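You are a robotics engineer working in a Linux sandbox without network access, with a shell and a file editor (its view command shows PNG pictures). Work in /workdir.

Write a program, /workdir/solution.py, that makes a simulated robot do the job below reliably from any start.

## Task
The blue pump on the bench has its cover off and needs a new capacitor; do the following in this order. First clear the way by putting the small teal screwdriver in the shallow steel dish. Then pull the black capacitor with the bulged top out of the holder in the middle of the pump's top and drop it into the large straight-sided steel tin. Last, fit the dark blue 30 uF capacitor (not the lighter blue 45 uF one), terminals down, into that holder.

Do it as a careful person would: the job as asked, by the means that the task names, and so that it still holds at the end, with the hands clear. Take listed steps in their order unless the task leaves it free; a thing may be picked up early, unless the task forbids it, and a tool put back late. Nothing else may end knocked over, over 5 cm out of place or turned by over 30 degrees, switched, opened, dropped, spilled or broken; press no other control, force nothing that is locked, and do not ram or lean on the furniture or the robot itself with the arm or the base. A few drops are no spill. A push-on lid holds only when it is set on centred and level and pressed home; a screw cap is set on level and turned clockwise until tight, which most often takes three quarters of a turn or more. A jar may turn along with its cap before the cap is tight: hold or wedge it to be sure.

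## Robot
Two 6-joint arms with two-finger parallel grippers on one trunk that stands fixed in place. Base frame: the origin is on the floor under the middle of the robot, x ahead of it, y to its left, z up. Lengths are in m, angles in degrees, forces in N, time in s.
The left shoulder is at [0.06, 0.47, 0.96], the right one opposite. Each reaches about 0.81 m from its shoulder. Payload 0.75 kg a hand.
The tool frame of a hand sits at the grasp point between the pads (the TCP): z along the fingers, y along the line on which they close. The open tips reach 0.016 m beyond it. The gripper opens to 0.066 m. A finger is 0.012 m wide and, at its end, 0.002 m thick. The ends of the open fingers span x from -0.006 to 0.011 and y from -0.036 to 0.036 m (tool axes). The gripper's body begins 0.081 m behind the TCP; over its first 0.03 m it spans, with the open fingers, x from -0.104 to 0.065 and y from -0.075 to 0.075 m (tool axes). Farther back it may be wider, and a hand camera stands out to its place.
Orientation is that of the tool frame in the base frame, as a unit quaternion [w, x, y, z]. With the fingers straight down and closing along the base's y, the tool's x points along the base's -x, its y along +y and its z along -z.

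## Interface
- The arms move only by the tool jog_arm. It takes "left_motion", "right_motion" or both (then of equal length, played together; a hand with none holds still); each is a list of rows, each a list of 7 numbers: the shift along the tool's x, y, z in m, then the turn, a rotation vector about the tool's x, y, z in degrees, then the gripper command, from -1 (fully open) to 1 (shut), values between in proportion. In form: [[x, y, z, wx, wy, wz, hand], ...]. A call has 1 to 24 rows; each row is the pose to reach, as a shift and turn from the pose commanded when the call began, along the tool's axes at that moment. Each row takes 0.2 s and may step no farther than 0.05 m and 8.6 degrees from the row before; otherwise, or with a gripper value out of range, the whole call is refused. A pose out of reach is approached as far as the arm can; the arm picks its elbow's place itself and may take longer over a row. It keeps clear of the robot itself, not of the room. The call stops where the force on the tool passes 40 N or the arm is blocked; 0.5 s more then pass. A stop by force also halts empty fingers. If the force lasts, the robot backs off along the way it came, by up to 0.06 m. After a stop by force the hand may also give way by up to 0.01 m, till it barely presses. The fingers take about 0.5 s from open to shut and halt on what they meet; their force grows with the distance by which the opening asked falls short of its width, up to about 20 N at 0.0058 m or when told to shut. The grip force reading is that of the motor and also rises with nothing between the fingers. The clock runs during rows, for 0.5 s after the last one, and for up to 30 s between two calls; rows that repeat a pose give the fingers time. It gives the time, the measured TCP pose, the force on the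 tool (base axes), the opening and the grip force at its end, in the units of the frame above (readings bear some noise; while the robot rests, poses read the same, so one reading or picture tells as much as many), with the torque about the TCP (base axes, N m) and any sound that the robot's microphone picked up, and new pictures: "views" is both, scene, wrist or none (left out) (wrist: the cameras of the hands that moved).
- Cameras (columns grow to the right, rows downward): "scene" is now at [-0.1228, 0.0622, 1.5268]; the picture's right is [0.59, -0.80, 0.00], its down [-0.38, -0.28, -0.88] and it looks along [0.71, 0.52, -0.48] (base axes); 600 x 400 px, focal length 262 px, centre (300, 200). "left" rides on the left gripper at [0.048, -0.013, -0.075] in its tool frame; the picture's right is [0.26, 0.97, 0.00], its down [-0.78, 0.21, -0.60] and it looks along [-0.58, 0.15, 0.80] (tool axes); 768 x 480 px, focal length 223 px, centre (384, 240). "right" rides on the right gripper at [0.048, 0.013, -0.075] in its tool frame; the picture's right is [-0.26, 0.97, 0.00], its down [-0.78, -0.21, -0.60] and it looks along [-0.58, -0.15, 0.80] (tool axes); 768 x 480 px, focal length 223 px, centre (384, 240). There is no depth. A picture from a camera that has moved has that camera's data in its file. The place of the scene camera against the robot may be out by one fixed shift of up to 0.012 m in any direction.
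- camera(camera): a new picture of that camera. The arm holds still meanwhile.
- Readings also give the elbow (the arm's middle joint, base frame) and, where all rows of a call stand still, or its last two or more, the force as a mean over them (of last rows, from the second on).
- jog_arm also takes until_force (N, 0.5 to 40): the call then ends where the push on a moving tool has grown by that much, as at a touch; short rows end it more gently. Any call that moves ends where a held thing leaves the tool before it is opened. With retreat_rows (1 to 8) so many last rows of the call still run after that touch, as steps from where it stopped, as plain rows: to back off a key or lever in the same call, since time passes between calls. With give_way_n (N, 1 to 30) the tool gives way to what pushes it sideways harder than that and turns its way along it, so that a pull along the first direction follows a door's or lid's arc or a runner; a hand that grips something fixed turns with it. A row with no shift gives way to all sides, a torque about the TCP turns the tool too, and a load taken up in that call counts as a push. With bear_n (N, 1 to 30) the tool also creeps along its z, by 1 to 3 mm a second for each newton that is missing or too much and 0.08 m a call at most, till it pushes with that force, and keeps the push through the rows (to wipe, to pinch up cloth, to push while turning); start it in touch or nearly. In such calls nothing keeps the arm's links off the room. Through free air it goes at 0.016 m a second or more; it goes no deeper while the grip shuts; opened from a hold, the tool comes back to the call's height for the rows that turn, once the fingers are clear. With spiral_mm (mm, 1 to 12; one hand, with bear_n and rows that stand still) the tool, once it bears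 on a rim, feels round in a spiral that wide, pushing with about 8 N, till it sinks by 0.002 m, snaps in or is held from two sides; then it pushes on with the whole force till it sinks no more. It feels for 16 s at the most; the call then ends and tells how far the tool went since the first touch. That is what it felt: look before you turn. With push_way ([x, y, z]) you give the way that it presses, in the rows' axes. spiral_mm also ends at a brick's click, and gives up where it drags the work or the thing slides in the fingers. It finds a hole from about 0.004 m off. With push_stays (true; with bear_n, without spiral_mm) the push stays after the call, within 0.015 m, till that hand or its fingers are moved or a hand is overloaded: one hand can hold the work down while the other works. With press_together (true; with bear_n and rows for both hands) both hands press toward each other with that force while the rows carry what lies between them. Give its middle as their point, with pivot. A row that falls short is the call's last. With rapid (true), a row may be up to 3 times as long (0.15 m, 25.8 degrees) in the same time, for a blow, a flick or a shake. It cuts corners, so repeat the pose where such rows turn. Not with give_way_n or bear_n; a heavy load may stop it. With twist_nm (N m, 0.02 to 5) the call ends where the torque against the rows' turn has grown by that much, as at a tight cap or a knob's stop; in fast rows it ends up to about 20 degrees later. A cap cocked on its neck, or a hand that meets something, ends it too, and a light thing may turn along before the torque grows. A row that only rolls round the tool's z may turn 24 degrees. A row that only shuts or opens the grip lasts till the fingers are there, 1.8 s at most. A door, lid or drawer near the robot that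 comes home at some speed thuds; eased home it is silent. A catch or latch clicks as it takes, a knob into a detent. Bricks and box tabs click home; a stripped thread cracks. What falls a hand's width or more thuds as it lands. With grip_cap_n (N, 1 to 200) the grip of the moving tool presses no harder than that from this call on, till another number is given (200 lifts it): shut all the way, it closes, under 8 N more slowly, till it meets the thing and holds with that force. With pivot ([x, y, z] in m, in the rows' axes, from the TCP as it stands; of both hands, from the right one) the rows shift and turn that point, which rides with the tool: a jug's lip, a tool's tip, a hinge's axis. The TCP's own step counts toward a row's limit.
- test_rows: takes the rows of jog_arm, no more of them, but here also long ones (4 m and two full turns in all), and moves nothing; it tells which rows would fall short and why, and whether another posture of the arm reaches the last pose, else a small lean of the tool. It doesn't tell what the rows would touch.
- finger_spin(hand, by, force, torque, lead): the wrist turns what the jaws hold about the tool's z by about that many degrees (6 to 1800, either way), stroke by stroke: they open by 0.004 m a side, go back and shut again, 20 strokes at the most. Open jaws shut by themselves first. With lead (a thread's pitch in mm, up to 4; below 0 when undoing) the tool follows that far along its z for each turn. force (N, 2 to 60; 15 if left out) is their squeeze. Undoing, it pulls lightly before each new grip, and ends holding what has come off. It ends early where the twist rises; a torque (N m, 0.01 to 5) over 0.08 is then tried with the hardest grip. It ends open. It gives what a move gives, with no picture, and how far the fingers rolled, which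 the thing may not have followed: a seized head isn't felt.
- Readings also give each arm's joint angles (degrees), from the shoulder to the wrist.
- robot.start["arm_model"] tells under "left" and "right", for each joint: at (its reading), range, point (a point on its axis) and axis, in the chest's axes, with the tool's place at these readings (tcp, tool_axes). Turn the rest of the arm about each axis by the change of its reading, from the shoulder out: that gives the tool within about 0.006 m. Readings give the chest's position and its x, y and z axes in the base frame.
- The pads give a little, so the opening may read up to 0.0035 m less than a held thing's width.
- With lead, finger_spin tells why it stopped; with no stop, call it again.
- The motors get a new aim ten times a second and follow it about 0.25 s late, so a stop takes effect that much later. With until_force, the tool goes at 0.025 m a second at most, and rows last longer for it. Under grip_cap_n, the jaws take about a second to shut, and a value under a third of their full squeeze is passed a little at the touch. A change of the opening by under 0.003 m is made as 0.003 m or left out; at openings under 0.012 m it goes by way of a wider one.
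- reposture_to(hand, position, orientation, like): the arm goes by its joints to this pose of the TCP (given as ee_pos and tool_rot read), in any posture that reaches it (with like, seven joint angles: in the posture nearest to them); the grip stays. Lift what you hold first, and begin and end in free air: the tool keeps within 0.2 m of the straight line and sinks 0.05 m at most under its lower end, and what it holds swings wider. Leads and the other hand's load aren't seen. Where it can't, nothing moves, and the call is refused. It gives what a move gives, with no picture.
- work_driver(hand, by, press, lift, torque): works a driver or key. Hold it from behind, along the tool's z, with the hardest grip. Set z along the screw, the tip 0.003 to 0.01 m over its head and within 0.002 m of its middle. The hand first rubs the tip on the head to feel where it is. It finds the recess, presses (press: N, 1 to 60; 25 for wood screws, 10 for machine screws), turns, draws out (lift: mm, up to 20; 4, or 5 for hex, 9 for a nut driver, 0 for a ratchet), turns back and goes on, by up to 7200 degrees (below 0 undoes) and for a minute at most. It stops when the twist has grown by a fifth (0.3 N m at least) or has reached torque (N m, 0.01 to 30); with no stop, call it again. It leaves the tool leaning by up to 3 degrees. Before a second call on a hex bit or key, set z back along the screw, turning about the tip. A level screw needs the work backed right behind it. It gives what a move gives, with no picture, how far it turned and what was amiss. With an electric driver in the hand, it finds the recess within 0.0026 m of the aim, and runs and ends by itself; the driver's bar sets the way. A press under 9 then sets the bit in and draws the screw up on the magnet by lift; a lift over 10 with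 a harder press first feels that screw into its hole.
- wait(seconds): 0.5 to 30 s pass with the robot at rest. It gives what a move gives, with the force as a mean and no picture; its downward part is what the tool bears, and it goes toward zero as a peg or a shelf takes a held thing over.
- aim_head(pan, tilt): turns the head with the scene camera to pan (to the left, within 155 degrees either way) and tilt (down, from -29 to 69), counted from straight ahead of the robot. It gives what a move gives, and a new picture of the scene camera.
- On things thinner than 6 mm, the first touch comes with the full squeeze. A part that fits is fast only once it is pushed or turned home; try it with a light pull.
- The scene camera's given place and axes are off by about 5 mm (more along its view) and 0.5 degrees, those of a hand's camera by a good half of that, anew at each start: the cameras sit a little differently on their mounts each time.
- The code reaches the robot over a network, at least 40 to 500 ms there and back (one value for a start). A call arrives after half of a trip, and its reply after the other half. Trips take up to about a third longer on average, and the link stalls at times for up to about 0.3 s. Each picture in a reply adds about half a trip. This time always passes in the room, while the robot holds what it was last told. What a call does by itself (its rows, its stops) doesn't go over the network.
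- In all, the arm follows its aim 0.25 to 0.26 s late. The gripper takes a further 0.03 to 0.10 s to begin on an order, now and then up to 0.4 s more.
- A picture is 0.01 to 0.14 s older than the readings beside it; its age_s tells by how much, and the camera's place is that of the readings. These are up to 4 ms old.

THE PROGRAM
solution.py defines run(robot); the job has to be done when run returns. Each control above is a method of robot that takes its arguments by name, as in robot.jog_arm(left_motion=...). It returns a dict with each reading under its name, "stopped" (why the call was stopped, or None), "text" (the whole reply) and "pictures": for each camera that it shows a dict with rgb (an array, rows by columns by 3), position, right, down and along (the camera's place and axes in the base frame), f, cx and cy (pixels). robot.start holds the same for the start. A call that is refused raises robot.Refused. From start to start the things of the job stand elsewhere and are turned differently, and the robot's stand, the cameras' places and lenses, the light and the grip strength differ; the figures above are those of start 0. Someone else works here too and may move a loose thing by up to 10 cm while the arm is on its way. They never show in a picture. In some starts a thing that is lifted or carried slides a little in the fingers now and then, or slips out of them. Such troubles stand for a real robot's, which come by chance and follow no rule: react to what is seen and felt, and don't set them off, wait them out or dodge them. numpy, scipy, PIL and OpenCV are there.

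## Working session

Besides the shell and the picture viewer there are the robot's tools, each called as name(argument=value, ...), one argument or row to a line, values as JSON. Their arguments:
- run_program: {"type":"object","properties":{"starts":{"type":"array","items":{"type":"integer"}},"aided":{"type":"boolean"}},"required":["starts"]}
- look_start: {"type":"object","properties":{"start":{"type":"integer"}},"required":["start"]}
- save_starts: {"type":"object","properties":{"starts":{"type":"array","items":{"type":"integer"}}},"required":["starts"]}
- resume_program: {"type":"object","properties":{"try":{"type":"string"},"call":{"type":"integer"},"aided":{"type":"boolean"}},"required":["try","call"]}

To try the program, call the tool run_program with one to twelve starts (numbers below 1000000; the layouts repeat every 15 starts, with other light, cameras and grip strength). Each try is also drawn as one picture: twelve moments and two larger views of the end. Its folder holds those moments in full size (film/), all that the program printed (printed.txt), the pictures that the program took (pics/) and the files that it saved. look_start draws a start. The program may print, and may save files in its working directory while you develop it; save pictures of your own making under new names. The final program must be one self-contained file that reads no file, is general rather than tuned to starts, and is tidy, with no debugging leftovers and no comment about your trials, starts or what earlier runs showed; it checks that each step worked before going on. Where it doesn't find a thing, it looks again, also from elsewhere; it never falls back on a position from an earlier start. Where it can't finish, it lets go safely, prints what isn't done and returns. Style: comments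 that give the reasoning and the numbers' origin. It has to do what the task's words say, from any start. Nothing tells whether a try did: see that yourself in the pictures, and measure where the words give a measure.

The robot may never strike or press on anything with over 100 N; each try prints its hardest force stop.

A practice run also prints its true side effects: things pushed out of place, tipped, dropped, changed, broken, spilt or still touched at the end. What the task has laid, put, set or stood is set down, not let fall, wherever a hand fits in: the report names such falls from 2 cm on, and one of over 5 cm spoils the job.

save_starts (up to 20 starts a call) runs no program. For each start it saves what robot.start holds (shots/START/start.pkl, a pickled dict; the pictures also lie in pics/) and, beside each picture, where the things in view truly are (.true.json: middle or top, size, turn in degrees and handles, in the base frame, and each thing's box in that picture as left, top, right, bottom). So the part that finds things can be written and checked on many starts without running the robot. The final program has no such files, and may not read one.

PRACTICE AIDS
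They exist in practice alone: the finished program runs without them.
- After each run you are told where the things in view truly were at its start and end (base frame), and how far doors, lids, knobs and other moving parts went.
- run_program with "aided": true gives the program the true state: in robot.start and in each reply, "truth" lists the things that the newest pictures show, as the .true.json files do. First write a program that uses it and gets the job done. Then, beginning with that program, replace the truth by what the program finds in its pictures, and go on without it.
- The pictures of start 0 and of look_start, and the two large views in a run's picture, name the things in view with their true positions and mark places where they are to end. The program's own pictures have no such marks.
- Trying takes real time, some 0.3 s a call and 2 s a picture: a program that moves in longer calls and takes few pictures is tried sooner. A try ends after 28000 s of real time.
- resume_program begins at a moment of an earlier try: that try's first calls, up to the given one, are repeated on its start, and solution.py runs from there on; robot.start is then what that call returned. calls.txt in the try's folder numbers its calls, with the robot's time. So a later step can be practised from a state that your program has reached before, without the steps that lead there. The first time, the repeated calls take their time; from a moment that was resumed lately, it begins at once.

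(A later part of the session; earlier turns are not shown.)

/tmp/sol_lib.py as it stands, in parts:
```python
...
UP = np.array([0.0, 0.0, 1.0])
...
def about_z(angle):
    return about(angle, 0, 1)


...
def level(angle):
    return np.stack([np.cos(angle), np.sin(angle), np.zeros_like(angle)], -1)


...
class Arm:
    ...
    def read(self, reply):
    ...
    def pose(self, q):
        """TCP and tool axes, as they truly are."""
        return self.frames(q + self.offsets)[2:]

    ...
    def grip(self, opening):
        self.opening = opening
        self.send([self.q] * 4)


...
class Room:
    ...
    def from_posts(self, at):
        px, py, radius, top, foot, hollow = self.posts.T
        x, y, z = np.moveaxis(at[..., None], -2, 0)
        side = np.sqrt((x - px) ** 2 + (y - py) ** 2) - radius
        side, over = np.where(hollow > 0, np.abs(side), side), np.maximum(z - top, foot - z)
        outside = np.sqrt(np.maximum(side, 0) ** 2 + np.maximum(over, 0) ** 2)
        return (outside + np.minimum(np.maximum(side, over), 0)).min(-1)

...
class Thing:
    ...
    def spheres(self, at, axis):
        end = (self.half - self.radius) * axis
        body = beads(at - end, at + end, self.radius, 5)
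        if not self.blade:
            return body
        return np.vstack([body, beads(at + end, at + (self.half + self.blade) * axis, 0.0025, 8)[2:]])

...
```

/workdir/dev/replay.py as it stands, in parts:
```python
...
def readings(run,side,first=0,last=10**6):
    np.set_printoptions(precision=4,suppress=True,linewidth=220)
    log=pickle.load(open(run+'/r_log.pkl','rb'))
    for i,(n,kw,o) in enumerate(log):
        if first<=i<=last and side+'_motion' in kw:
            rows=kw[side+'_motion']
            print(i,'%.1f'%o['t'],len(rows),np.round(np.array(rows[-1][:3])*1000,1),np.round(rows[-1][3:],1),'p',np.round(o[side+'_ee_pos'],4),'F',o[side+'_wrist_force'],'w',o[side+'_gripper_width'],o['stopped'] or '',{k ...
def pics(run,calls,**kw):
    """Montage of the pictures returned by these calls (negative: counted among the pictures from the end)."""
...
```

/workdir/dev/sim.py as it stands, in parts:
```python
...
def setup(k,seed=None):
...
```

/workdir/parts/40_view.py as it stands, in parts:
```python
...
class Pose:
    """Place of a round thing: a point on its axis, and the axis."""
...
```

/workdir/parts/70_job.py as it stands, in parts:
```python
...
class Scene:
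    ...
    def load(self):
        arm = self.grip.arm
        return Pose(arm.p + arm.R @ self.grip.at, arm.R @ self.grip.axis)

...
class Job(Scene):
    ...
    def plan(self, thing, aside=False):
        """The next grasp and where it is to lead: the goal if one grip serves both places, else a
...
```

run_program(
  starts=[255,256,257,258,259,260,261,262,263,264],
  aided=true,
)

```text
start 255: the program ran to its end; ended at 133 s after 94 calls; force stops 0; side effects: none; picture: runs/037_start255/film.png
truly, at the start (base frame, m): small screwdriver middle [0.321, 0.775, 1.1], turned -135.0 degrees; nut dish middle [0.375, 0.585, 0.801], turned -53.0 degrees; bulged capacitor middle [0.318, 0.841, 1.094], turned 175.0 degrees; scrap tin middle [0.53, 0.479, 0.825], turned -46.0 degrees; new dark blue thirty microfarad capacitor middle [0.532, 0.788, 0.822], turned -93.0 degrees; blue submersible pump middle [0.292, 0.87, 0.947], turned 135.0 degrees; blue pump cord middle [0.226, 1.003, 0.897]; blue pump plug middle [0.005, 1.065, 0.95], turned 135.0 degrees
truly, at the end (base frame, m): small screwdriver middle [0.374, 0.583, 0.801], turned -77.0 degrees; nut dish middle [0.375, 0.585, 0.801], turned -53.0 degrees; bulged capacitor middle [0.548, 0.462, 0.832], turned 18.0 degrees; scrap tin middle [0.531, 0.479, 0.825], turned -46.0 degrees; new dark blue thirty microfarad capacitor middle [0.317, 0.843, 1.091], turned -134.0 degrees; blue pump capacitor holder top [0.318, 0.841, 1.049], turned 135.0 degrees
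truly, parts that move: vice jaw slides from 0 (shut) to 80 (open) mm: 0 at the start, 0 to 0 on the way, 0 at the end; vice screw bar turns from 0 (shut) to 200 (open) degrees: -0 at the start, -0 to -0 on the way, -0 at the end; blue pump impeller turns from 0 (shut) to 360 (open) degrees: 0 at the start, 0 to 0 on the way, 0 at the end
All three steps are done.

start 256: the program ran to its end; ended at 631 s after 232 calls; force stops 0; side effects: small screwdriver on the floor; picture: runs/037_start256/film.png
truly, at the start (base frame, m): small screwdriver middle [0.475, 0.021, 1.1], turned 180.0 degrees; nut dish middle [0.379, -0.133, 0.801], turned 3.0 degrees; bulged capacitor middle [0.52, 0.07, 1.094], turned 130.0 degrees; scrap tin middle [0.406, -0.333, 0.825], turned -50.0 degrees; new dark blue thirty microfarad capacitor middle [0.556, -0.172, 0.822], turned 130.0 degrees; vice jaw middle [0.42, -0.705, 0.85], slid to 0.0 (shut 0.0, open 0.08); blue pump cord middle [0.569, 0.25, 0.897]
truly, at the end (base frame, m): small screwdriver middle [0.03, 0.443, 0.007], turned -102.0 degrees; nut dish middle [0.379, -0.133, 0.801], turned 3.0 degrees; bulged capacitor middle [0.52, 0.07, 1.094], turned 130.0 degrees; scrap tin middle [0.406, -0.333, 0.825], turned -50.0 degrees; new dark blue thirty microfarad capacitor middle [0.556, -0.172, 0.822], turned 130.0 degrees; blue pump plug middle [0.456, 0.45, 0.95], turned 90.0 degrees; oil jug middle [0.502, 0.55, 0.838], turned 90.0 degrees; blue pump cord middle [0.569, 0.25, 0.897]; vice jaw middle [0.42, -0.705, 0.85], slid to 0.0 (shut 0.0, open 0.08)
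truly, parts that move: vice jaw slides from 0 (shut) to 80 (open) mm: 0 at the start, 0 to 0 on the way, 0 at the end; blue pump impeller turns from 0 (shut) to 360 (open) degrees: 0 at the start, 0 to 0 on the way, 0 at the end; orange breaker lever turns from -32 (shut) to 32 (open) degrees: -32 at the start, -32 to -32 on the way, -32 at the end; vice screw bar turns from 0 (shut) to 200 (open) degrees: -0 at the start, -0 to -0 on the way, -0 at the end
Trying again, as the right arm was stopped in row 3 (right hand): the held thing left the tool; the commanded pose is now the measured one.
Trying again, as the search did not find the screwdriver.
Trying again, as the search did not find the screwdriver.
Trying again, as the screwdriver is not where it was.
Trying again, as the search did not find the screwdriver.
Not done: put the screwdriver in the dish; drop the bulged capacitor into the tin; fit the 30 uF capacitor.

start 257: the program ran to its end; ended at 241 s after 132 calls; force stops 0; side effects: none; picture: runs/037_start257/film.png
truly, at the start (base frame, m): small screwdriver middle [0.475, 0.121, 1.1], turned 180.0 degrees; nut dish middle [0.385, -0.02, 0.801], turned 90.0 degrees; bulged capacitor middle [0.52, 0.17, 1.094], turned 130.0 degrees; scrap tin middle [0.388, -0.198, 0.825], turned 20.0 degrees; new dark blue thirty microfarad capacitor middle [0.566, -0.114, 0.822], turned 161.0 degrees; vice jaw middle [0.42, -0.605, 0.85], slid to 0.0 (shut 0.0, open 0.08); blue pump cord middle [0.569, 0.35, 0.897]; vice screw bar middle [0.42, -0.68, 0.826], turned to -0.0 degrees (shut 0.0, open 200.0); blue submersible pump middle [0.522, 0.209, 0.947], turned 90.0 degrees
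truly, at the end (base frame, m): small screwdriver middle [0.384, -0.021, 0.801], turned 143.0 degrees; nut dish middle [0.385, -0.02, 0.801], turned 90.0 degrees; bulged capacitor middle [0.388, -0.211, 0.829], turned 64.0 degrees; scrap tin middle [0.388, -0.199, 0.825], turned 20.0 degrees; new dark blue thirty microfarad capacitor middle [0.521, 0.168, 1.091], turned 123.0 degrees; blue pump capacitor holder top [0.52, 0.17, 1.049], turned 90.0 degrees; blue pump plug middle [0.456, 0.55, 0.95], turned 90.0 degrees; blue pump cord middle [0.569, 0.35, 0.897]; vice jaw middle [0.42, -0.605, 0.85], slid to 0.0 (shut 0.0, open 0.08); blue submersible pump middle [0.522, 0.209, 0.947], turned 90.0 degrees; oil jug middle [0.502, 0.65, 0.838], turned 90.0 degrees; vice screw bar middle [0.42, -0.68, 0.826], turned to -0.0 degrees (shut 0.0, open 200.0)
truly, parts that move: vice jaw slides from 0 (shut) to 80 (open) mm: 0 at the start, 0 to 0 on the way, 0 at the end; vice screw bar turns from 0 (shut) to 200 (open) degrees: -0 at the start, -0 to -0 on the way, -0 at the end; blue pump impeller turns from 0 (shut) to 360 (open) degrees: 0 at the start, 0 to 0 on the way, -0 at the end; inner race of the new bearing turns from 0 (shut) to 360 (open) degrees: -0 at the start, -0 to -0 on the way, -0 at the end
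All three steps are done.

start 258: the program ran to its end; ended at 347 s after 165 calls; force stops 0; side effects: none; picture: runs/037_start258/film.png
truly, at the start (base frame, m): small screwdriver middle [0.475, 0.021, 1.1], turned 180.0 degrees; nut dish middle [0.365, -0.116, 0.801], turned -84.0 degrees; bulged capacitor middle [0.52, 0.07, 1.094], turned 130.0 degrees; scrap tin middle [0.403, -0.315, 0.825], turned 131.0 degrees; new dark blue thirty microfarad capacitor middle [0.567, -0.152, 0.822], turned 26.0 degrees; vice jaw middle [0.42, -0.705, 0.85], slid to 0.0 (shut 0.0, open 0.08); blue pump cord middle [0.569, 0.25, 0.897]
truly, at the end (base frame, m): small screwdriver middle [0.369, -0.115, 0.801], turned 144.0 degrees; nut dish middle [0.365, -0.116, 0.801], turned -84.0 degrees; bulged capacitor middle [0.407, -0.314, 0.829], turned 129.0 degrees; scrap tin middle [0.403, -0.315, 0.825], turned 131.0 degrees; new dark blue thirty microfarad capacitor middle [0.52, 0.071, 1.091], turned -81.0 degrees; blue pump plug middle [0.456, 0.45, 0.95], turned 90.0 degrees; oil jug middle [0.502, 0.55, 0.838], turned 90.0 degrees; blue pump cord middle [0.569, 0.25, 0.897]; vice jaw middle [0.42, -0.705, 0.85], slid to 0.0 (shut 0.0, open 0.08)
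truly, parts that move: vice jaw slides from 0 (shut) to 80 (open) mm: 0 at the start, 0 to 0 on the way, 0 at the end; blue pump impeller turns from 0 (shut) to 360 (open) degrees: 0 at the start, 0 to 0 on the way, 0 at the end; orange breaker lever turns from -32 (shut) to 32 (open) degrees: -32 at the start, -32 to -32 on the way, -32 at the end; inner race of the new bearing turns from 0 (shut) to 360 (open) degrees: -0 at the start, -0 to -0 on the way, -0 at the end
All three steps are done.

start 259: the program ran to its end; ended at 436 s after 165 calls; force stops 0; side effects: none; picture: runs/037_start259/film.png
truly, at the start (base frame, m): small screwdriver middle [0.525, 0.221, 1.1], turned 180.0 degrees; nut dish middle [0.435, 0.08, 0.801], turned 90.0 degrees; bulged capacitor middle [0.57, 0.27, 1.094], turned 130.0 degrees; scrap tin middle [0.476, -0.132, 0.825], turned -96.0 degrees; new dark blue thirty microfarad capacitor middle [0.575, 0.133, 0.822], turned 116.0 degrees; vice jaw middle [0.47, -0.505, 0.85], slid to 0.0 (shut 0.0, open 0.08); vice screw bar middle [0.47, -0.58, 0.826], turned to -0.0 degrees (shut 0.0, open 200.0); blue submersible pump middle [0.572, 0.309, 0.947], turned 90.0 degrees; blue pump cord middle [0.619, 0.45, 0.897]
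truly, at the end (base frame, m): small screwdriver middle [0.577, 0.234, 1.1], turned 180.0 degrees; nut dish middle [0.435, 0.08, 0.801], turned 90.0 degrees; bulged capacitor middle [0.57, 0.27, 1.094], turned 130.0 degrees; scrap tin middle [0.476, -0.132, 0.825], turned -96.0 degrees; new dark blue thirty microfarad capacitor middle [0.575, 0.133, 0.822], turned 116.0 degrees; blue pump plug middle [0.506, 0.65, 0.95], turned 90.0 degrees; vice jaw middle [0.47, -0.505, 0.85], slid to 0.0 (shut 0.0, open 0.08); blue pump cord middle [0.619, 0.45, 0.897]; blue submersible pump middle [0.572, 0.309, 0.947], turned 90.0 degrees; vice screw bar middle [0.47, -0.58, 0.826], turned to -0.0 degrees (shut 0.0, open 200.0)
truly, parts that move: vice jaw slides from 0 (shut) to 80 (open) mm: 0 at the start, 0 to 0 on the way, 0 at the end; vice screw bar turns from 0 (shut) to 200 (open) degrees: -0 at the start, -0 to -0 on the way, -0 at the end; blue pump impeller turns from 0 (shut) to 360 (open) degrees: 0 at the start, 0 to 0 on the way, 0 at the end
Trying again, as the screwdriver has moved.
Trying again, as no way is found to move the screwdriver.
Trying again, as no way is found to move the screwdriver.
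Trying again, as the search did not find the screwdriver.
Trying again, as no way is found to move the screwdriver.
Trying again, as no way is found to move the screwdriver.
Trying again, as the search did not find the screwdriver.
Trying again, as no way is found to move the screwdriver.
Trying again, as no way is found to move the screwdriver.
Trying again, as the search did not find the screwdriver.
Not done: put the screwdriver in the dish; drop the bulged capacitor into the tin; fit the 30 uF capacitor.

start 260: the program ran to its end; ended at 168 s after 118 calls; force stops 0; side effects: none; picture: runs/037_start260/film.png
truly, at the start (base frame, m): small screwdriver middle [0.321, 0.775, 1.1], turned -135.0 degrees; nut dish middle [0.344, 0.594, 0.801], turned -47.0 degrees; bulged capacitor middle [0.318, 0.841, 1.094], turned 175.0 degrees; scrap tin middle [0.522, 0.502, 0.825], turned -53.0 degrees; new dark blue thirty microfarad capacitor middle [0.503, 0.655, 0.822], turned 116.0 degrees; blue submersible pump middle [0.292, 0.87, 0.947], turned 135.0 degrees; blue pump cord middle [0.226, 1.003, 0.897]; blue pump plug middle [0.005, 1.065, 0.95], turned 135.0 degrees
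truly, at the end (base frame, m): small screwdriver middle [0.347, 0.595, 0.801], turned -65.0 degrees; nut dish middle [0.344, 0.594, 0.801], turned -47.0 degrees; bulged capacitor middle [0.522, 0.504, 0.829], turned 38.0 degrees; scrap tin middle [0.522, 0.502, 0.825], turned -53.0 degrees; new dark blue thirty microfarad capacitor middle [0.32, 0.841, 1.091], turned -171.0 degrees; blue pump capacitor holder top [0.318, 0.841, 1.049], turned 135.0 degrees
truly, parts that move: blue pump impeller turns from 0 (shut) to 360 (open) degrees: 0 at the start, 0 to 0 on the way, 0 at the end; vice jaw slides from 0 (shut) to 80 (open) mm: 0 at the start, 0 to 0 on the way, 0 at the end
All three steps are done.

start 261: the program ran to its end; ended at 183 s after 107 calls; force stops 0; side effects: none; picture: runs/037_start261/film.png
truly, at the start (base frame, m): small screwdriver middle [0.525, 0.171, 1.1], turned 180.0 degrees; nut dish middle [0.459, 0.029, 0.801], turned -93.0 degrees; bulged capacitor middle [0.57, 0.22, 1.094], turned 130.0 degrees; scrap tin middle [0.419, -0.146, 0.825], turned 70.0 degrees; new dark blue thirty microfarad capacitor middle [0.608, 0.075, 0.822], turned -82.0 degrees; vice jaw middle [0.47, -0.555, 0.85], slid to 0.0 (shut 0.0, open 0.08); vice screw bar middle [0.47, -0.63, 0.826], turned to -0.0 degrees (shut 0.0, open 200.0); blue pump cord middle [0.619, 0.4, 0.897]; blue submersible pump middle [0.572, 0.259, 0.947], turned 90.0 degrees
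truly, at the end (base frame, m): small screwdriver middle [0.461, 0.033, 0.801], turned 167.0 degrees; nut dish middle [0.459, 0.029, 0.801], turned -93.0 degrees; bulged capacitor middle [0.421, -0.146, 0.829], turned 88.0 degrees; scrap tin middle [0.419, -0.146, 0.825], turned 70.0 degrees; new dark blue thirty microfarad capacitor middle [0.569, 0.218, 1.091], turned -154.0 degrees; vice jaw middle [0.47, -0.555, 0.85], slid to 0.0 (shut 0.0, open 0.08); blue pump cord middle [0.619, 0.4, 0.897]; blue submersible pump middle [0.572, 0.259, 0.947], turned 90.0 degrees; vice screw bar middle [0.47, -0.63, 0.826], turned to -0.0 degrees (shut 0.0, open 200.0)
truly, parts that move: vice jaw slides from 0 (shut) to 80 (open) mm: 0 at the start, 0 to 0 on the way, 0 at the end; vice screw bar turns from 0 (shut) to 200 (open) degrees: -0 at the start, -0 to -0 on the way, -0 at the end; blue pump impeller turns from 0 (shut) to 360 (open) degrees: 0 at the start, 0 to 0 on the way, 0 at the end
All three steps are done.

start 262: the program ran to its end; ended at 134 s after 98 calls; force stops 0; side effects: none; picture: runs/037_start262/film.png
truly, at the start (base frame, m): small screwdriver middle [0.392, 0.705, 1.1], turned -135.0 degrees; nut dish middle [0.428, 0.541, 0.801], turned 135.0 degrees; bulged capacitor middle [0.389, 0.771, 1.094], turned 175.0 degrees; scrap tin middle [0.604, 0.417, 0.825], turned -47.0 degrees; new dark blue thirty microfarad capacitor middle [0.576, 0.675, 0.822], turned -158.0 degrees; blue submersible pump middle [0.363, 0.8, 0.947], turned 135.0 degrees
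truly, at the end (base frame, m): small screwdriver middle [0.427, 0.539, 0.801], turned -79.0 degrees; nut dish middle [0.428, 0.541, 0.801], turned 135.0 degrees; bulged capacitor middle [0.606, 0.417, 0.829], turned -4.0 degrees; scrap tin middle [0.604, 0.417, 0.825], turned -47.0 degrees; new dark blue thirty microfarad capacitor middle [0.391, 0.771, 1.091], turned -158.0 degrees; blue pump capacitor holder top [0.389, 0.771, 1.049], turned 135.0 degrees; blue submersible pump middle [0.363, 0.8, 0.947], turned 135.0 degrees
truly, parts that move: vice jaw slides from 0 (shut) to 80 (open) mm: 0 at the start, 0 to 0 on the way, 0 at the end; blue pump impeller turns from 0 (shut) to 360 (open) degrees: 0 at the start, 0 to 0 on the way, 0 at the end; inner race of the new bearing turns from 0 (shut) to 360 (open) degrees: -0 at the start, -0 to -0 on the way, -0 at the end
All three steps are done.

start 263: the program ran to its end; ended at 303 s after 123 calls; force stops 0; side effects: none; picture: runs/037_start263/film.png
truly, at the start (base frame, m): small screwdriver middle [0.321, 0.775, 1.1], turned -135.0 degrees; nut dish middle [0.378, 0.617, 0.801], turned 61.0 degrees; bulged capacitor middle [0.318, 0.841, 1.094], turned 175.0 degrees; scrap tin middle [0.478, 0.453, 0.825], turned 165.0 degrees; new dark blue thirty microfarad capacitor middle [0.615, 0.694, 0.822], turned -110.0 degrees; blue pump capacitor holder top [0.318, 0.841, 1.049], turned 135.0 degrees
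truly, at the end (base frame, m): small screwdriver middle [0.379, 0.619, 0.801], turned -126.0 degrees; nut dish middle [0.378, 0.617, 0.801], turned 61.0 degrees; bulged capacitor middle [0.476, 0.453, 0.829], turned 9.0 degrees; scrap tin middle [0.478, 0.452, 0.825], turned 165.0 degrees; new dark blue thirty microfarad capacitor middle [0.317, 0.841, 1.091], turned -87.0 degrees; blue pump capacitor holder top [0.318, 0.841, 1.049], turned 135.0 degrees
truly, parts that move: inner race of the new bearing turns from 0 (shut) to 360 (open) degrees: -0 at the start, -0 to -0 on the way, -0 at the end; blue pump impeller turns from 0 (shut) to 360 (open) degrees: 0 at the start, 0 to 0 on the way, 0 at the end; vice jaw slides from 0 (shut) to 80 (open) mm: 0 at the start, 0 to 0 on the way, 0 at the end
Trying again, as the screwdriver has moved.
Trying again, as the left arm was stopped in row 6 (left hand): the held thing left the tool; the commanded pose is now the measured one.
All three steps are done.

start 264: the program ran to its end; ended at 225 s after 125 calls; force stops 0; side effects: none; picture: runs/037_start264/film.png
truly, at the start (base frame, m): small screwdriver middle [0.475, 0.221, 1.1], turned 180.0 degrees; nut dish middle [0.369, 0.075, 0.801], turned -165.0 degrees; bulged capacitor middle [0.52, 0.27, 1.094], turned 130.0 degrees; scrap tin middle [0.399, -0.112, 0.825], turned 71.0 degrees; new dark blue thirty microfarad capacitor middle [0.568, 0.01, 0.822], turned -115.0 degrees; vice jaw middle [0.42, -0.505, 0.85], slid to 0.0 (shut 0.0, open 0.08); vice screw bar middle [0.42, -0.58, 0.826], turned to -0.0 degrees (shut 0.0, open 200.0); blue submersible pump middle [0.522, 0.309, 0.947], turned 90.0 degrees; blue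 pump cord middle [0.569, 0.45, 0.897]
truly, at the end (base frame, m): small screwdriver middle [0.368, 0.077, 0.801], turned -144.0 degrees; nut dish middle [0.369, 0.075, 0.801], turned -165.0 degrees; bulged capacitor middle [0.413, -0.132, 0.832], turned 73.0 degrees; scrap tin middle [0.4, -0.113, 0.825], turned 71.0 degrees; new dark blue thirty microfarad capacitor middle [0.52, 0.272, 1.091], turned -143.0 degrees; vice jaw middle [0.42, -0.505, 0.85], slid to 0.0 (shut 0.0, open 0.08); blue pump cord middle [0.569, 0.45, 0.897]; blue submersible pump middle [0.522, 0.309, 0.947], turned 90.0 degrees; vice screw bar middle [0.42, -0.58, 0.826], turned to -0.0 degrees (shut 0.0, open 200.0)
truly, parts that move: vice jaw slides from 0 (shut) to 80 (open) mm: 0 at the start, 0 to 0 on the way, 0 at the end; vice screw bar turns from 0 (shut) to 200 (open) degrees: -0 at the start, -0 to -0 on the way, -0 at the end; blue pump impeller turns from 0 (shut) to 360 (open) degrees: 0 at the start, 0 to 0 on the way, 0 at the end
Trying again, as the 30 uF capacitor has slid in the fingers.
Trying again, as the left arm was stopped in row 2 (left hand): the held thing left the tool; the commanded pose is now the measured one.
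All three steps are done.
```

```bash
cd /workdir && cat dev/tr.sh && W=170 dev/tr.sh 037_start256 0 40
```

```text
#!/bin/sh
# short trace: tr.sh run [first] [last]
awk -v a=${2:-0} -v b=${3:-9999} '$1+0>=a && $1+0<=b' runs/$1/trace.txt | sed -E 's/([0-9]\.[0-9]{3})[0-9]/\1/g; s/0\.([0-9]{3})/.\1/g; s/30 uF capacitor/new/; s/bulged capacitor/old/; s/screwdriver/drv/' | cut -c1-${W:-150}
1 pump (0.80 [.490 .070 1.093] [.000 .000 1.000])
2 survey dish (0.64 [.380 -.137 .822] [.000 .000 1.000])
2 survey tin (0.59 [.399 -.329 .880] [.000 .000 1.000])
2 new ((0.95 [.561 -.171 .821] [.000 .000 1.000]) (0.91 [.586 -.178 .800] [.978 -.207 .000]) (0.68 [.591 -.181 .800] [.997 -.069 .000]) (0.61 [.566 -.174 .821] [.000 .000
5 deck 0.74 [.518 .071 1.092] [.011 .009 .999] [.000 .000 .000 .000 .000 .000]
5 drv ((0.88 [.497 .024 1.099] [1.000 .000 .000]) (0.50 [.505 .025 1.099] [.990 -.139 .000]) (0.26 [.550 -.005 1.099] [-.829 .559 .000]) (0.21 [.550 -.004 1.099] [-.694 .
5 drv 4 (0.88 [.497 .024 1.099] [1.000 .000 .000])
5 plan 6.40 5.15 1.25 right 120.00 0.00  True [.380 -.137 .792] 0.00 -42.00
9 deck 0.76 [.523 .070 1.099] [-.035 -.004 .999] [.000 .000 .000 .000 .000 .000]
9 drv ((0.83 [.492 .021 1.099] [1.000 .000 .000]) (0.46 [.501 .022 1.099] [.997 .069 .000]))
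9 drv 2 (0.83 [.492 .021 1.099] [1.000 .000 .000])
9 plan 5.67 4.41 1.26 right 120.00 0.00  True [.380 -.137 .792] 0.00 -42.00
14 deck 0.86 [.516 .071 1.093] [.007 -.000 1.000] [-0.0 -0.2 -0.3 2.0 0.9 -1.0]
14 drv ((0.85 [.492 .024 1.099] [1.000 .000 .000]) (0.49 [.502 .025 1.099] [.997 .069 .000]))
14 drv 2 (0.85 [.492 .024 1.099] [1.000 .000 .000])
17 deck 0.84 [.516 .074 1.093] [.005 .001 1.000] [-.003 -.046 -.170 1.823 .463 -.915]
17 drv ((0.88 [.491 .026 1.099] [1.000 .000 .000]) (0.51 [.501 .027 1.099] [.997 .069 .000]) (0.35 [.473 .152 1.099] [.207 .978 .000]))
17 drv 3 (0.88 [.491 .026 1.099] [1.000 .000 .000])
22 slid 0.00
22 plan 1.36 None 1.36 right 120.00 0.00  True [.380 -.137 .792] 0.00 -42.00
23 trouble the right arm was stopped in row 3 (right hand): the held thing left the tool; the commanded pose is now the measured one
28 dish 0.36 0.58 [.380 -.130 .822]
28 in vessel drv 0.00
28 drv ((0.08 [.260 .177 .786] [-.500 .866 .000]) (0.04 [.260 .178 .786] [-.500 .866 .000]))
28 drv 2 (0.08 [.260 .177 .786] [-.500 .866 .000])
34 deck 0.76 [.522 .073 1.092] [-.010 .002 .999] [.000 .053 .137 .649 -.220 .359]
34 drv ((0.29 [.559 -.001 1.099] [-.970 .241 .000]) (0.24 [.558 -.000 1.099] [-.951 .309 .000]))
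34 drv 2 (0.29 [.559 -.001 1.099] [-.970 .241 .000])
34 drv ((0.14 [.271 .266 .786] [.829 .559 .000]) (0.07 [.272 .267 .786] [-.829 .559 .000]))
34 drv 2 (0.14 [.271 .266 .786] [.829 .559 .000])
39 deck 0.78 [.520 .072 1.094] [-.009 .004 .999] [.005 -.071 -.014 .252 .156 .678]
39 drv ()
39 drv 0 None
39 drv ((0.13 [.291 .289 .786] [.500 .866 .000]) (0.07 [.291 .289 .786] [.139 .990 .000]))
39 drv 2 (0.13 [.291 .289 .786] [.500 .866 .000])
cpu 130
```

```bash
cd /workdir && W=170 dev/tr.sh 037_start259 0 50; cat dev/replay.py; cat dev/rec.py
```

```text
1 pump (0.77 [.520 .250 1.093] [.000 .000 1.000])
2 survey dish (0.64 [.453 .064 .812] [.000 .000 1.000])
2 survey tin (0.66 [.483 -.145 .870] [.000 .000 1.000])
2 new ((0.93 [.610 .126 .800] [.990 .139 .000]) (0.90 [.585 .123 .821] [.000 .000 1.000]) (0.68 [.615 .126 .800] [.961 .275 .000]) (0.60 [.589 .123 .821] [.000 .000 1.000
5 deck 0.65 [.562 .262 1.083] [.027 .014 .999] [.000 .000 .000 .000 .000 .000]
5 drv ((0.87 [.543 .219 1.099] [1.000 .000 .000]) (0.59 [.548 .220 1.099] [.978 -.207 .000]))
5 drv 2 (0.87 [.543 .219 1.099] [1.000 .000 .000])
5 plan 2.08 1.76 0.32 left 140.00 0.00  True [.453 .064 .792] 0.00 -18.00
7 deck 0.83 [.570 .270 1.089] [.016 .001 .999] [-.001 -.128 -.465 1.395 -.365 .445]
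7 drv ((0.88 [.546 .233 1.099] [1.000 .000 .000]) (0.50 [.554 .234 1.099] [.990 -.139 .000]))
7 drv 2 (0.88 [.546 .233 1.099] [1.000 .000 .000])
7 plan 1.65 1.33 0.32 left 140.00 0.00  True [.453 .064 .792] 0.00 -18.00
10 deck 0.85 [.570 .282 1.095] [.003 .011 .999] [-0.0 -0.3 -0.3 3.3 0.3 -1.7]
10 drv ((0.85 [.600 .244 1.099] [1.000 .000 .000]) (0.44 [.609 .244 1.099] [1.000 .000 .000]))
10 drv 2 (0.85 [.600 .244 1.099] [1.000 .000 .000])
10 trouble the drv has moved
11 trouble no way is found to move the drv
15 deck 0.77 [.571 .280 1.093] [-.010 .002 .999] [-0.0 -0.2 0.1 3.2 -0.4 -1.4]
15 drv ((0.88 [.600 .244 1.099] [1.000 .000 .000]) (0.50 [.608 .244 1.099] [.997 .069 .000]))
15 drv 2 (0.88 [.600 .244 1.099] [1.000 .000 .000])
15 trouble no way is found to move the drv
19 deck 0.77 [.571 .280 1.093] [-.007 .006 1.000] [-0.0 -0.2 0.0 3.3 -0.2 -1.5]
19 drv ()
19 drv 0 None
19 drv ()
19 drv 0 None
24 deck 0.73 [.572 .280 1.095] [-.016 .021 .999] [-0.0 -0.1 -0.0 3.3 -0.0 -1.4]
24 drv ()
24 drv 0 None
24 drv ()
24 drv 0 None
29 deck 0.75 [.571 .285 1.092] [-.004 -.009 .999] [-0.0 0.1 -0.3 4.1 0.4 -2.0]
29 drv ()
29 drv 0 None
29 drv ()
29 drv 0 None
32 dish 0.43 0.63 [.447 .096 .829]
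32 in vessel drv 0.00
32 drv ()
32 drv 0 None
34 drv ()
34 drv 0 None
37 dish 0.66 0.78 [.444 .094 .830]
37 in vessel drv 0.00
37 drv ()
37 drv 0 None
44 dish 0.40 0.64 [.450 .070 .797]
44 in vessel drv 0.00
44 drv ((0.07 [.699 .409 .786] [.500 .866 .000]) (0.04 [.656 .238 .786] [.615 .788 .000]))
44 drv 2 (0.07 [.699 .409 .786] [.500 .866 .000])
46 drv ((0.20 [.573 .188 .786] [.207 .978 .000]) (0.09 [.524 .372 .786] [.207 .978 .000]) (0.07 [.572 .193 .786] [.241 .970 .000]) (0.05 [.525 .373 .786] [.207 .978 .000]
46 drv 4 (0.20 [.573 .188 .786] [.207 .978 .000])
cpu 140
"""Replays a recorded try against the current parts (calls must come in the same order)."""
import pickle,sys
from dev.lib import *
import sol_lib
from dev.rec import fmt
class End(BaseException): pass
class Replay:
    class Refused(Exception): pass
    def __init__(s,run,upto=None):
        s.log=pickle.load(open(run+'/r_log.pkl','rb')); s.start=s.log[0][2]; s.i=0; s.upto=upto or len(s.log)-1
    def __getattr__(s,n):
        def g(**kw):
            if n=='test_rows': return {}
            if s.i>=s.upto: raise End('end of log at %s'%n)
            s.i+=1
            if s.log[s.i][0]!=n: raise End('call %d: %s, recorded %s'%(s.i,n,s.log[s.i][0]))
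            return s.log[s.i][2]
        return g
def replay(run,upto=None,quiet=False):
    r=Replay(run,upto); jobs=[]
    np.set_printoptions(precision=4,suppress=True,linewidth=220)
    init=Job.__init__
    def ini(self,*a): init(self,*a); jobs.append(self)
    Job.__init__=ini
    Scene.note=lambda self,*a: quiet or print(r.i,*map(fmt,a))
    try: sol_lib.run(r)
    except (End,Trouble) as e: print('ended',repr(e))
    Job.__init__=init
    return jobs[0],r
def readings(run,side,first=0,last=10**6):
    np.set_printoptions(precision=4,suppress=True,linewidth=220)
    log=pickle.load(open(run+'/r_log.pkl','rb'))
    for i,(n,kw,o) in enumerate(log):
        if first<=i<=last and side+'_motion' in kw:
            rows=kw[side+'_motion']
            print(i,'%.1f'%o['t'],len(rows),np.round(np.array(rows[-1][:3])*1000,1),np.round(rows[-1][3:],1),'p',np.round(o[side+'_ee_pos'],4),'F',o[side+'_wrist_force'],'w',o[side+'_gripper_width'],o['stopped'] or '',{k:v for k,v in kw.items() if 'motion' not in k and k!='push_way'} or '')
def pics(run,calls,**kw):
    """Montage of the pictures returned by these calls (negative: counted among the pictures from the end)."""
    log=pickle.load(open(run+'/r_log.pkl','rb')); has=[i for i,l in enumerate(log) if l[2].get('pictures')]; ims=[]
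    for c in calls:
        c=has[c] if c<0 else c
        a=np.array(list(log[c][2]['pictures'].values())[0]['rgb']).copy()
        x,y=(kw.get('crop') or (0,0))[:2]
        cv2.putText(a,str(c),(x+4,y+18),0,.6,(0,255,0),2); ims.append(a)
    mont(ims,'/workdir/pics/m.png',**kw)
def views(run,calls=None):
    log=pickle.load(open(run+'/r_log.pkl','rb')); arms={s:Arm(Fake(log[0][2]),s) for s in ('left','right')}; has=[i for i,l in enumerate(log) if l[0]=='camera' and l[1]['camera']!='scene']
    calls=has if calls is None else [has[c] if c<0 else c for c in calls]
    for i,(n,kw,o) in enumerate(log):
        if 'left_ee_pos' in o: [a.read(o) for a in arms.values()]
        if i in calls and i in has:
            arm=arms[kw['camera']]; v=View(o['pictures'][arm.side],arm.blockers(),arm); v.arm=arm; v.i=i
            yield v
import pickle,time
class Rec:
    """Development wrapper: records every call and reply."""
    def __init__(s,robot):
        s._r=robot; s.start=robot.start; s.Refused=robot.Refused; s.log=[('start',{},robot.start)]; s.notes=[]
    def __getattr__(s,n):
        f=getattr(s._r,n)
        def g(**kw):
            o=f(**kw); s.log.append((n,kw,o)); return o
        return g
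    def note(s,*a): s.notes.append((len(s.log)-1,)+a)
    def save(s):
        pickle.dump(s.log,open('r_log.pkl','wb')); pickle.dump(s.notes,open('r_notes.pkl','wb'))
import numpy as np
def fmt(x):
    if isinstance(x,(float,np.floating)): return '%.2f'%x
    if isinstance(x,np.ndarray): return '['+' '.join(('%.1f' if np.abs(x).max()>2 else '%.4f')%v for v in x.ravel())+']'
    if isinstance(x,(list,tuple)): return '('+' '.join(map(fmt,x))+')'
    if hasattr(x,'fit'): return fmt((x.fit,x.at,x.axis))
    return str(x)
```

```bash
cd /workdir && python3 - <<'E'
from dev.replay import *
readings('runs/037_start256','right',12,26)
log=pickle.load(open('runs/037_start256/r_log.pkl','rb'))
for i in range(17,29):
    t=log[i][2].get('truth')
    if t:
        for x in (t if isinstance(t,list) else t.values()):
            if 'screwdriver' in str(x): print(i,log[i][0],str(x)[:200])
pics('runs/037_start256',[17,22,28],cols=3) if 0 else pics('runs/037_start256',[17,22])
E
cat dev/mc.py | head -70; cat dev/slips.py
```

```text
12 52.8 1 [ 24.    4.9 -18.9] [0.9 2.2 1.9 0. ] p [0.4479 0.0092 1.1389] F [-0.6, -3.2, -9.6] w 0.0319  
13 53.8 1 [-1.2  0.1  0.4] [ 0.1  0.4 -0.3  0. ] p [0.4482 0.0081 1.1434] F [12.4, 23.5, 8.0] w 0.0319  
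15 56.0 4 [-20.3  -5.4  50.3] [-0.3 -1.  -0.4  0. ] p [0.4713 0.0208 1.1179] F [-12.3, -19.2, -6.7] w 0.0319  
16 56.8 1 [-1.4  2.3  3.4] [-0.6 -0.5 -0.   0. ] p [0.4751 0.021  1.1161] F [-12.0, -21.0, -7.8] w 0.0319  
18 58.4 1 [-1.3 -1.2 10.3] [-0.2 -0.3  0.1  0. ] p [0.4824 0.0241 1.109 ] F [-14.4, -22.2, -8.8] w 0.0319  
19 59.3 1 [-7.1 -1.   4.2] [ 0.2 -0.2 -0.4  0. ] p [0.4832 0.0247 1.1068] F [0.9, 5.4, 6.4] w 0.0321  
20 60.9 4 [0. 0. 0.] [0. 0. 0. 1.] p [0.483  0.0274 1.1065] F [4.8, 12.2, 8.4] w 0.0128  
21 62.2 3 [ 28.8   1.  -15.2] [-0.3  0.1  0.3  1. ] p [0.4845 0.0256 1.1327] F [-14.3, -24.0, -10.6] w 0.0126  
23 64.5 3 [ 35.8   6.  -86.5] [0.3 0.8 0.7 1. ] p [0.4359 0.0083 1.1935] F [-2.6, -4.3, -4.9] w 0.0 stopped in row 3 (right hand): the held thing left the tool; the commanded pose is now the measured one 
24 66.2 4 [0. 0. 0.] [0. 0. 0. 0.] p [0.4359 0.0083 1.1936] F [-3.3, -5.9, -4.4] w 0.0319  
25 70.1 16 [ -71.1  447.3 -157.4] [-22.4 -13.4  60.3   0. ] p [ 0.4231 -0.4734  1.2097] F [11.2, 2.5, 10.8] w 0.0319  
17 camera {'name': 'small screwdriver', 'centre': [0.475, 0.021, 1.1], 'size': [0.089, 0.014, 0.014], 'yaw': 180.0, 'tilt': 9, 'foot_top_z': [1.092, 1.108]}
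18 jog_arm {'name': 'small screwdriver', 'centre': [0.475, 0.021, 1.1], 'size': [0.089, 0.014, 0.014], 'yaw': 180.0, 'tilt': 9, 'foot_top_z': [1.092, 1.108]}
19 jog_arm {'name': 'small screwdriver', 'centre': [0.475, 0.021, 1.1], 'size': [0.089, 0.014, 0.014], 'yaw': 180.0, 'tilt': 9, 'foot_top_z': [1.092, 1.108]}
20 jog_arm {'name': 'small screwdriver', 'centre': [0.475, 0.022, 1.1], 'size': [0.089, 0.014, 0.014], 'yaw': -162.0, 'tilt': 35, 'foot_top_z': [1.09, 1.11]}
21 jog_arm {'name': 'small screwdriver', 'centre': [0.477, 0.02, 1.125], 'size': [0.089, 0.014, 0.014], 'yaw': -161.0, 'tilt': 32, 'foot_top_z': [1.113, 1.137]}
22 camera {'name': 'small screwdriver', 'centre': [0.477, 0.02, 1.125], 'size': [0.089, 0.014, 0.014], 'yaw': -161.0, 'tilt': 32, 'foot_top_z': [1.113, 1.137]}
23 jog_arm {'name': 'small screwdriver', 'centre': [0.1, 0.115, 0.148], 'size': [0.089, 0.014, 0.014], 'yaw': 154.0, 'tilt': 55, 'foot_top_z': [0.107, 0.189]}
24 jog_arm {'name': 'small screwdriver', 'centre': [0.03, 0.443, 0.007], 'size': [0.089, 0.014, 0.014], 'yaw': -102.0, 'tilt': 171, 'foot_top_z': [-0.001, 0.015]}
25 jog_arm {'name': 'small screwdriver', 'centre': [0.03, 0.443, 0.007], 'size': [0.089, 0.014, 0.014], 'yaw': -102.0, 'tilt': 171, 'foot_top_z': [-0.001, 0.015]}
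26 jog_arm {'name': 'small screwdriver', 'centre': [0.03, 0.443, 0.007], 'size': [0.089, 0.014, 0.014], 'yaw': -102.0, 'tilt': 171, 'foot_top_z': [-0.001, 0.015]}
27 jog_arm {'name': 'small screwdriver', 'centre': [0.03, 0.443, 0.007], 'size': [0.089, 0.014, 0.014], 'yaw': -102.0, 'tilt': 171, 'foot_top_z': [-0.001, 0.015]}
28 camera {'name': 'small screwdriver', 'centre': [0.03, 0.443, 0.007], 'size': [0.089, 0.014, 0.014], 'yaw': -102.0, 'tilt': 171, 'foot_top_z': [-0.001, 0.015]}
"""Random resting poses: is there a plan?  mc.py what n layouts..."""
from dev.sim import *
what,n=sys.argv[1],int(sys.argv[2]); rng=np.random.default_rng(1)
def sample(job):
    th={'d':job.driver,'o':job.old,'n':job.new}[what[0]]
    if th is not job.driver: job.driver.pose=job.driver.resting(at_height(job.dish.at,DISH_FLOOR),level(np.array(0.)))
    if th is job.new: job.old.pose=job.old.resting(at_height(job.tin.at,TIN_FLOOR),UP)
    room=job.room(without=th)
    while True:
        ax=level(np.array(rng.uniform(-np.pi,np.pi)))
        if what[1]=='d': at=job.deck+np.r_[rng.uniform(-.07,.07,2),0]; ok=apart(at+.008*ax*bool(th.blade),job.deck)<.07
        elif what[1]=='s': at=at_height(job.dish.at,DISH_FLOOR)+np.r_[rng.uniform(-.06,.06,2),0]; ok=job.vessel_under(at) is job.dish
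        else: at=at_height(job.deck+about_z(job.yaw)@[rng.uniform(-.2,.1),rng.uniform(-.4,.15),0],BENCH); ok=job.vessel_under(at) is None and apart(at,job.deck)>.09
        p=th.resting(at,ax); sp=th.spheres(p.at,p.axis)
        g=(room.from_posts(sp[:,:3]+.0005*UP)-sp[:,3]).min()
        if ok and g>-.0001: th.pose=p; return th,(room.from_posts(sp[:,:3]+.012*UP)-sp[:,3]).min()
tot=bad=0
for k in map(int,sys.argv[3:]):
    for i in range(n):
        job,r=setup(k); th,g=sample(job); p=th.pose; t=time.process_time(); loc=about_z(-job.yaw)@(p.at-job.deck); head='%d uv %s hd %d gap %d'%(k,np.round(loc[:2]*1000).astype(int),(bearing(p.axis)-job.yaw+np.pi)%(2*np.pi)/DEG-180,g*1e3)
        tot+=1
        try:
            take,put=job.plan(th); g=take.grip
            if os.environ.get('V'): print(head,g.arm.side[0],'hold %.3f'%(-(g.at-[.002,0,.012])@g.axis),'tight'*g.tight,'pitch %d'%(np.arcsin(-take.R[2,2])/DEG),'%.1f+%.1f'%(take.cost,put.cost),'' if put.site.final else 'relay','%.0fs'%(time.process_time()-t),flush=True)
        except Trouble: bad+=1; print(head,'NONE %.0fs'%(time.process_time()-t),flush=True)
print(bad,'of',tot)
import pickle,glob,os,sys,numpy as np
np.set_printoptions(precision=3,suppress=True,linewidth=200)
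for run in sorted(glob.glob('runs/'+(sys.argv[1] if len(sys.argv)>1 else '0')+'*')):
    if not os.path.exists(run+'/r_log.pkl'): continue
    log=pickle.load(open(run+'/r_log.pkl','rb')); held={}
    for i,(n,kw,o) in enumerate(log):
        for s in ('left','right'):
            if s+'_motion' not in kw: continue
            w=o[s+'_gripper_width']; p=np.array(o[s+'_ee_pos']); shut=kw[s+'_motion'][-1][-1]>.99
            if not shut: held.pop(s,None); continue
            if s not in held:
                if w>.005: held[s]=[(i,o['t'],p,w,o[s+'_gripper_force'])]
                continue
            h=held[s]; h.append((i,o['t'],p,w,o[s+'_gripper_force']))
            if w<.005:
                print(run[5:],s,'at',h[0][2],' '.join('| %d t%.1f dz%.0f dxy%.0f w%.1f f%.0f'%(a,t-h[0][1],(q-h[0][2])[2]*1e3,np.linalg.norm((q-h[0][2])[:2])*1e3,ww*1e3,f) for a,t,q,ww,f in h[-4:])); held.pop(s)
```

```bash
cd /workdir && cat dev/sim.py | head -60; cat dev/lib.py; grep -l "screwdriver has moved\|screwdriver is not where" runs/0[23]*/printed.txt | wc -l; ls runs | wc -l; python3 - <<'E'
import pickle,glob,os,numpy as np
for run in sorted(glob.glob('runs/0[23]*')):
    if not os.path.exists(run+'/r_log.pkl'): continue
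    t=open(run+'/printed.txt').read()
    first=t.split('\n')[0]
    if not ('screwdriver has moved' in first or 'screwdriver is not where' in first): continue
    log=pickle.load(open(run+'/r_log.pkl','rb')); seen=[]
    for n,kw,o in log[:25]:
        for x in o.get('truth') or []:
            if x['name']=='small screwdriver':
                k=(tuple(x['centre']),x['yaw'])
                if not seen or seen[-1]!=k: seen.append(k)
    print(run,seen[:3])
E
```

```text
"""Kinematic stand-in: perfect arms, vision replaced by the truth. Tests planning on all layouts."""
import json,time,copy,sys
from dev.lib import *
import sol_lib
def truth(k): return {t['name']:t for t in json.load(open(f'/workdir/shots/{k}/pics/000_scene.true.json'))['things']}
class Sim:
    class Refused(Exception): pass
    def __init__(s,k): s.start=pickle.load(open(f'/workdir/shots/{k}/start.pkl','rb')); s.rows=0; s.gap=1
def setq(arm,q): arm.q=np.array(q); arm.read_p,arm.read_R=arm.p,arm.R=arm.frames(q)[2:]
def setup(k,seed=None):
    r=Sim(k); job=Job(r); T=truth(k); rng=np.random.default_rng(seed)
    def send(arm,goals,**o):
        if job.deck is not None and getattr(job,'cur',None):
            sh=arm.hand(arm.width); sh=sh[sh[:,2]<-.06]; room=job.room()
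            for q in goals:
                g=room.clearances(arm.body(q,sh))[:len(sh)]
                if job.held: r.out=min(getattr(r,'out',9),(arm.pose(q)[0]-job.deck)@room.back)
                if g.min()<r.gap: r.gap=g.min(); r.part=sh[g.argmin(),:3]
        r.elb=min(getattr(r,'elb',999),min(q[2] for q in goals)/DEG)
        r.rows+=len(goals); setq(arm,goals[-1]); arm.width=arm.opening if arm.opening else 2*job.cur.radius-.0015
    Arm.send=send
    if 'bulged capacitor' in T: job.deck=at_height(T['bulged capacitor']['centre'],DECK); job.yaw=np.array((T['bulged capacitor']['yaw']-130)*DEG)
    else: job.deck=np.array([.389,.841,DECK]); job.yaw=np.array(45*DEG)
    job.dish.at=at_height(T['nut dish']['centre'],DISH_TOP); job.tin.at=at_height(T['scrap tin']['centre'],TIN_TOP)
    job.old.pose=job.old.resting(job.deck-HOLDER_DEPTH*UP,UP); job.new.pose=job.new.resting(at_height(T[CAP]['centre'],BENCH),UP)
    job.driver.pose=Pose(job.deck+about_z(job.yaw)@[-.0235,-.049,.0068],-level(job.yaw))
    return job,r
def play(job,r):
    out=[]; t0=time.process_time()
    def see_thing(arm,thing,half):
        z=job.level_under(thing.pose.at); ax=thing.pose.axis
        if z==DECK and not thing.blade: thing.pose=thing.resting(job.deck-HOLDER_DEPTH*UP,UP)
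        else: thing.pose=thing.resting(at_height(thing.pose.at,z),UP if ax[2]>.7 else unit(ax*[1,1,0]+1e-9))
    job.see_thing=see_thing
    for n in ('see_site','hand_view'): setattr(job,n,lambda *a:None)
    job.insert=lambda thing,yaw: job.arm.slide(job.arm.p-.059*UP)
    plan=job.plan; plans=[]
    def pl(thing,*a):
        o=plan(thing,*a)
        if not job.held: plans.append(o)
        return o
    job.plan=pl
    fetch=job.fetch
    def fe(thing):
        fetch(thing); take,put=plans[-1]
        d=lambda R:'%d/%d'%(bearing(R[:,2])/DEG,np.arcsin(-R[2,2])/DEG*(1 if R[2,0]>0 else -1))
        out.append('%s %s %s>%s %.1f+%.1f%s'%(thing.name[:3],take.grip.arm.side[0],d(take.R),d(put.R),take.cost,put.cost,' d%d'%(put.drop*1e3) if put.site.final else ' via'))
    job.fetch=fe
    def rec(thing,t): raise KeyError(t)
    job.recover=rec
    try:
        job.head_view=lambda *a:None; g=job.lookouts(); next(g); next(g)
        for t in job.things: job.cur=t; r.gap=1; r.elb=999; job.deliver(t); out[-1]+=' E%d g%d%s'%(r.elb,r.gap*1e3,np.round(r.part*100).astype(int) if r.gap<.025 else '')
        for a in job.arms: job.park(a)
    except (Trouble,KeyError) as e: out.append('!!! '+str(e))
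    return ' | '.join(out)+' out %.2f rows %d cpu %.0f'%(getattr(r,'out',9),r.rows,time.process_time()-t0)
if __name__=='__main__':
  for k in map(int,sys.argv[1:]) if sys.argv[1:] else range(15):
    print(k,play(*setup(k)),flush=True)
import glob,sys,types
sys.path.insert(0,'/workdir')
src=''.join(open(f).read() for f in sorted(glob.glob('/workdir/parts/*.py')))
import os
open('/tmp/sl%d'%os.getpid(),'w').write(src); os.replace('/tmp/sl%d'%os.getpid(),'/tmp/sol_lib.py')
sys.path.insert(0,'/tmp')
from sol_lib import *
from dev.data import *
from dev.mont import mont
np.set_printoptions(precision=2,suppress=True,linewidth=200)
class Fake:
    def __init__(s,start): s.start=start
def hand_view(d,opening=.066,grow=.002):
    a=Arm(Fake(d['start']),d['side']); sh=a.hand_shape(opening)[14:]
    sh=a.hand_shape(opening); sh=sh[sh[:,2]>-.07]
    return View(d['pic'],np.c_[d['p']+sh[:,:3]@d['R'].T,sh[:,3]+grow])
def draw(v,pts,col=(0,255,0),img=None,s=1):
    img=cv2.resize(np.clip(v.rgb,0,255).astype(np.uint8),None,fx=s,fy=s,interpolation=cv2.INTER_CUBIC) if img is None else img
    for x,y in v.project(np.reshape(pts,(-1,3)))*s:
        if abs(x)<1e4 and abs(y)<1e4: cv2.circle(img,(int(x),int(y)),1,col,-1)
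    return img
21
116
runs/021_start8 []
runs/022_start4 []
runs/033_start214 [((0.525, 0.221, 1.1), 180.0), ((0.556, 0.219, 1.1), -180.0), ((0.557, 0.22, 1.1), -174.0)]
runs/035_start225 [((0.321, 0.775, 1.1), -135.0), ((0.352, 0.809, 1.1), -135.0), ((0.368, 0.828, 1.1), -135.0)]
runs/035_start229 [((0.525, 0.221, 1.1), 180.0), ((0.535, 0.22, 1.1), -180.0), ((0.556, 0.219, 1.1), 180.0)]
runs/037_start259 [((0.525, 0.221, 1.1), 180.0), ((0.556, 0.226, 1.1), 180.0), ((0.577, 0.234, 1.1), 180.0)]
runs/037_start263 [((0.321, 0.775, 1.1), -135.0), ((0.347, 0.814, 1.1), -135.0), ((0.352, 0.836, 1.1), -135.0)]
```

```bash
cd /workdir && cat > dev/moved.py <<'E'
"""The screwdriver shifted on the deck, heading kept: is there a plan?  moved.py layouts..."""
from dev.sim import *
for k in map(int,sys.argv[1:]):
    print('layout',k)
    for v in (-.056,-.049,-.042,-.036,-.030):
        row=[]
        for u in (-.0235,.005,.015,.03,.04,.05):
            job,r=setup(k); th=job.driver
            th.pose=Pose(job.deck+about_z(job.yaw)@[u,v,.0068],-level(job.yaw))
            room=job.room(without=th); sp=th.spheres(th.pose.at,th.pose.axis)
            if (room.from_posts(sp[:,:3]+.003*UP)-sp[:,3]).min()<-.0001: row.append('   x    '); continue
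            try:
                take,put=job.plan(th); row.append('%s%s%4.1f%s '%(take.grip.arm.side[0],'t' if take.grip.tight else ' ',take.cost,' ' if put.site.final else 'r'))
            except Trouble: row.append('  NONE  ')
        print('%.3f'%v,*row,flush=True)
E
(python3 -m dev.moved 0 1 2 3 4 5 6 > /tmp/a.txt &  python3 -m dev.moved 7 8 9 10 11 12 13 14 > /tmp/b.txt; wait); paste /tmp/a.txt /tmp/b.txt | expand -t 64
```

```text
Still running in the background as job /tmp/bash_jobs.1000/daebe31f300f (pid 16201).
```

```bash
paste /tmp/a.txt /tmp/b.txt | expand -t 64
```

```text
layout 0                                                        layout 7
-0.056    x        x     l  1.8   l  2.3      x        x        -0.056    x        x     l  1.8   l  1.8      x        x    
-0.049 l  1.8   l  2.4   l  2.4   l  2.5   l  2.5   l  3.0      -0.049 l  1.0   l  1.7   l  2.1   l  2.2   l  2.4   l  2.7  
-0.042 l  1.9   l  3.4   l  4.0   l  3.6   l  2.9   l  3.7      -0.042 l  1.3   l  3.3   lt 3.4   lt 3.9   l  3.1   l  4.4  
-0.036 l  2.2   l  4.6   lt 4.0   l  5.5   l  4.6   l  4.7      -0.036 l  1.8   lt 3.5   lt 3.7   l  5.7   l  4.7   l  4.9  
-0.030 l  2.3   lt 3.3   lt 4.8   l  5.7   l  5.0   l  4.9      -0.030 l  2.2   lt 3.3   lt 4.9   l  5.8   l  4.6   l  5.0  
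layout 1                                                        layout 8
-0.056    x        x     rt 8.9   r  8.3      x        x        -0.056    x        x     l  1.8   l  2.4      x        x    
-0.049 r  4.8   r  5.4   r  6.7     NONE     NONE     NONE      -0.049 l  1.8   l  2.4   l  2.5   l  2.5   l  2.5   l  3.0  
-0.042 r  6.1   r  5.9   rt 8.2     NONE     NONE     NONE      -0.042 l  2.0   l  3.5   l  4.1   l  3.6   l  3.0   l  3.7  
-0.036 lt 4.9   lt 5.2   lt 5.1     NONE     NONE     NONE      -0.036 l  2.2   l  4.7   lt 4.1   l  5.6   l  4.7   l  4.8  
-0.030 lt 4.0   lt 4.3   lt 8.3     NONE     NONE     NONE      
layout 2                                                        
-0.056    x        x     l  2.2   l  3.1      x        x        
-0.049 l  2.4   l  2.7   l  2.9   lt 3.8   lt 3.9   lt 4.5      
-0.042 l  2.5   lt 3.5   lt 3.8   lt 5.4     NONE     NONE      
-0.036 l  2.5   lt 3.9   lt 4.0     NONE     NONE     NONE      
-0.030 l  3.0   lt 3.4   lt 5.1     NONE     NONE     NONE      
layout 3                                                        
-0.056    x        x     rt 8.9   r  8.3      x        x        
```

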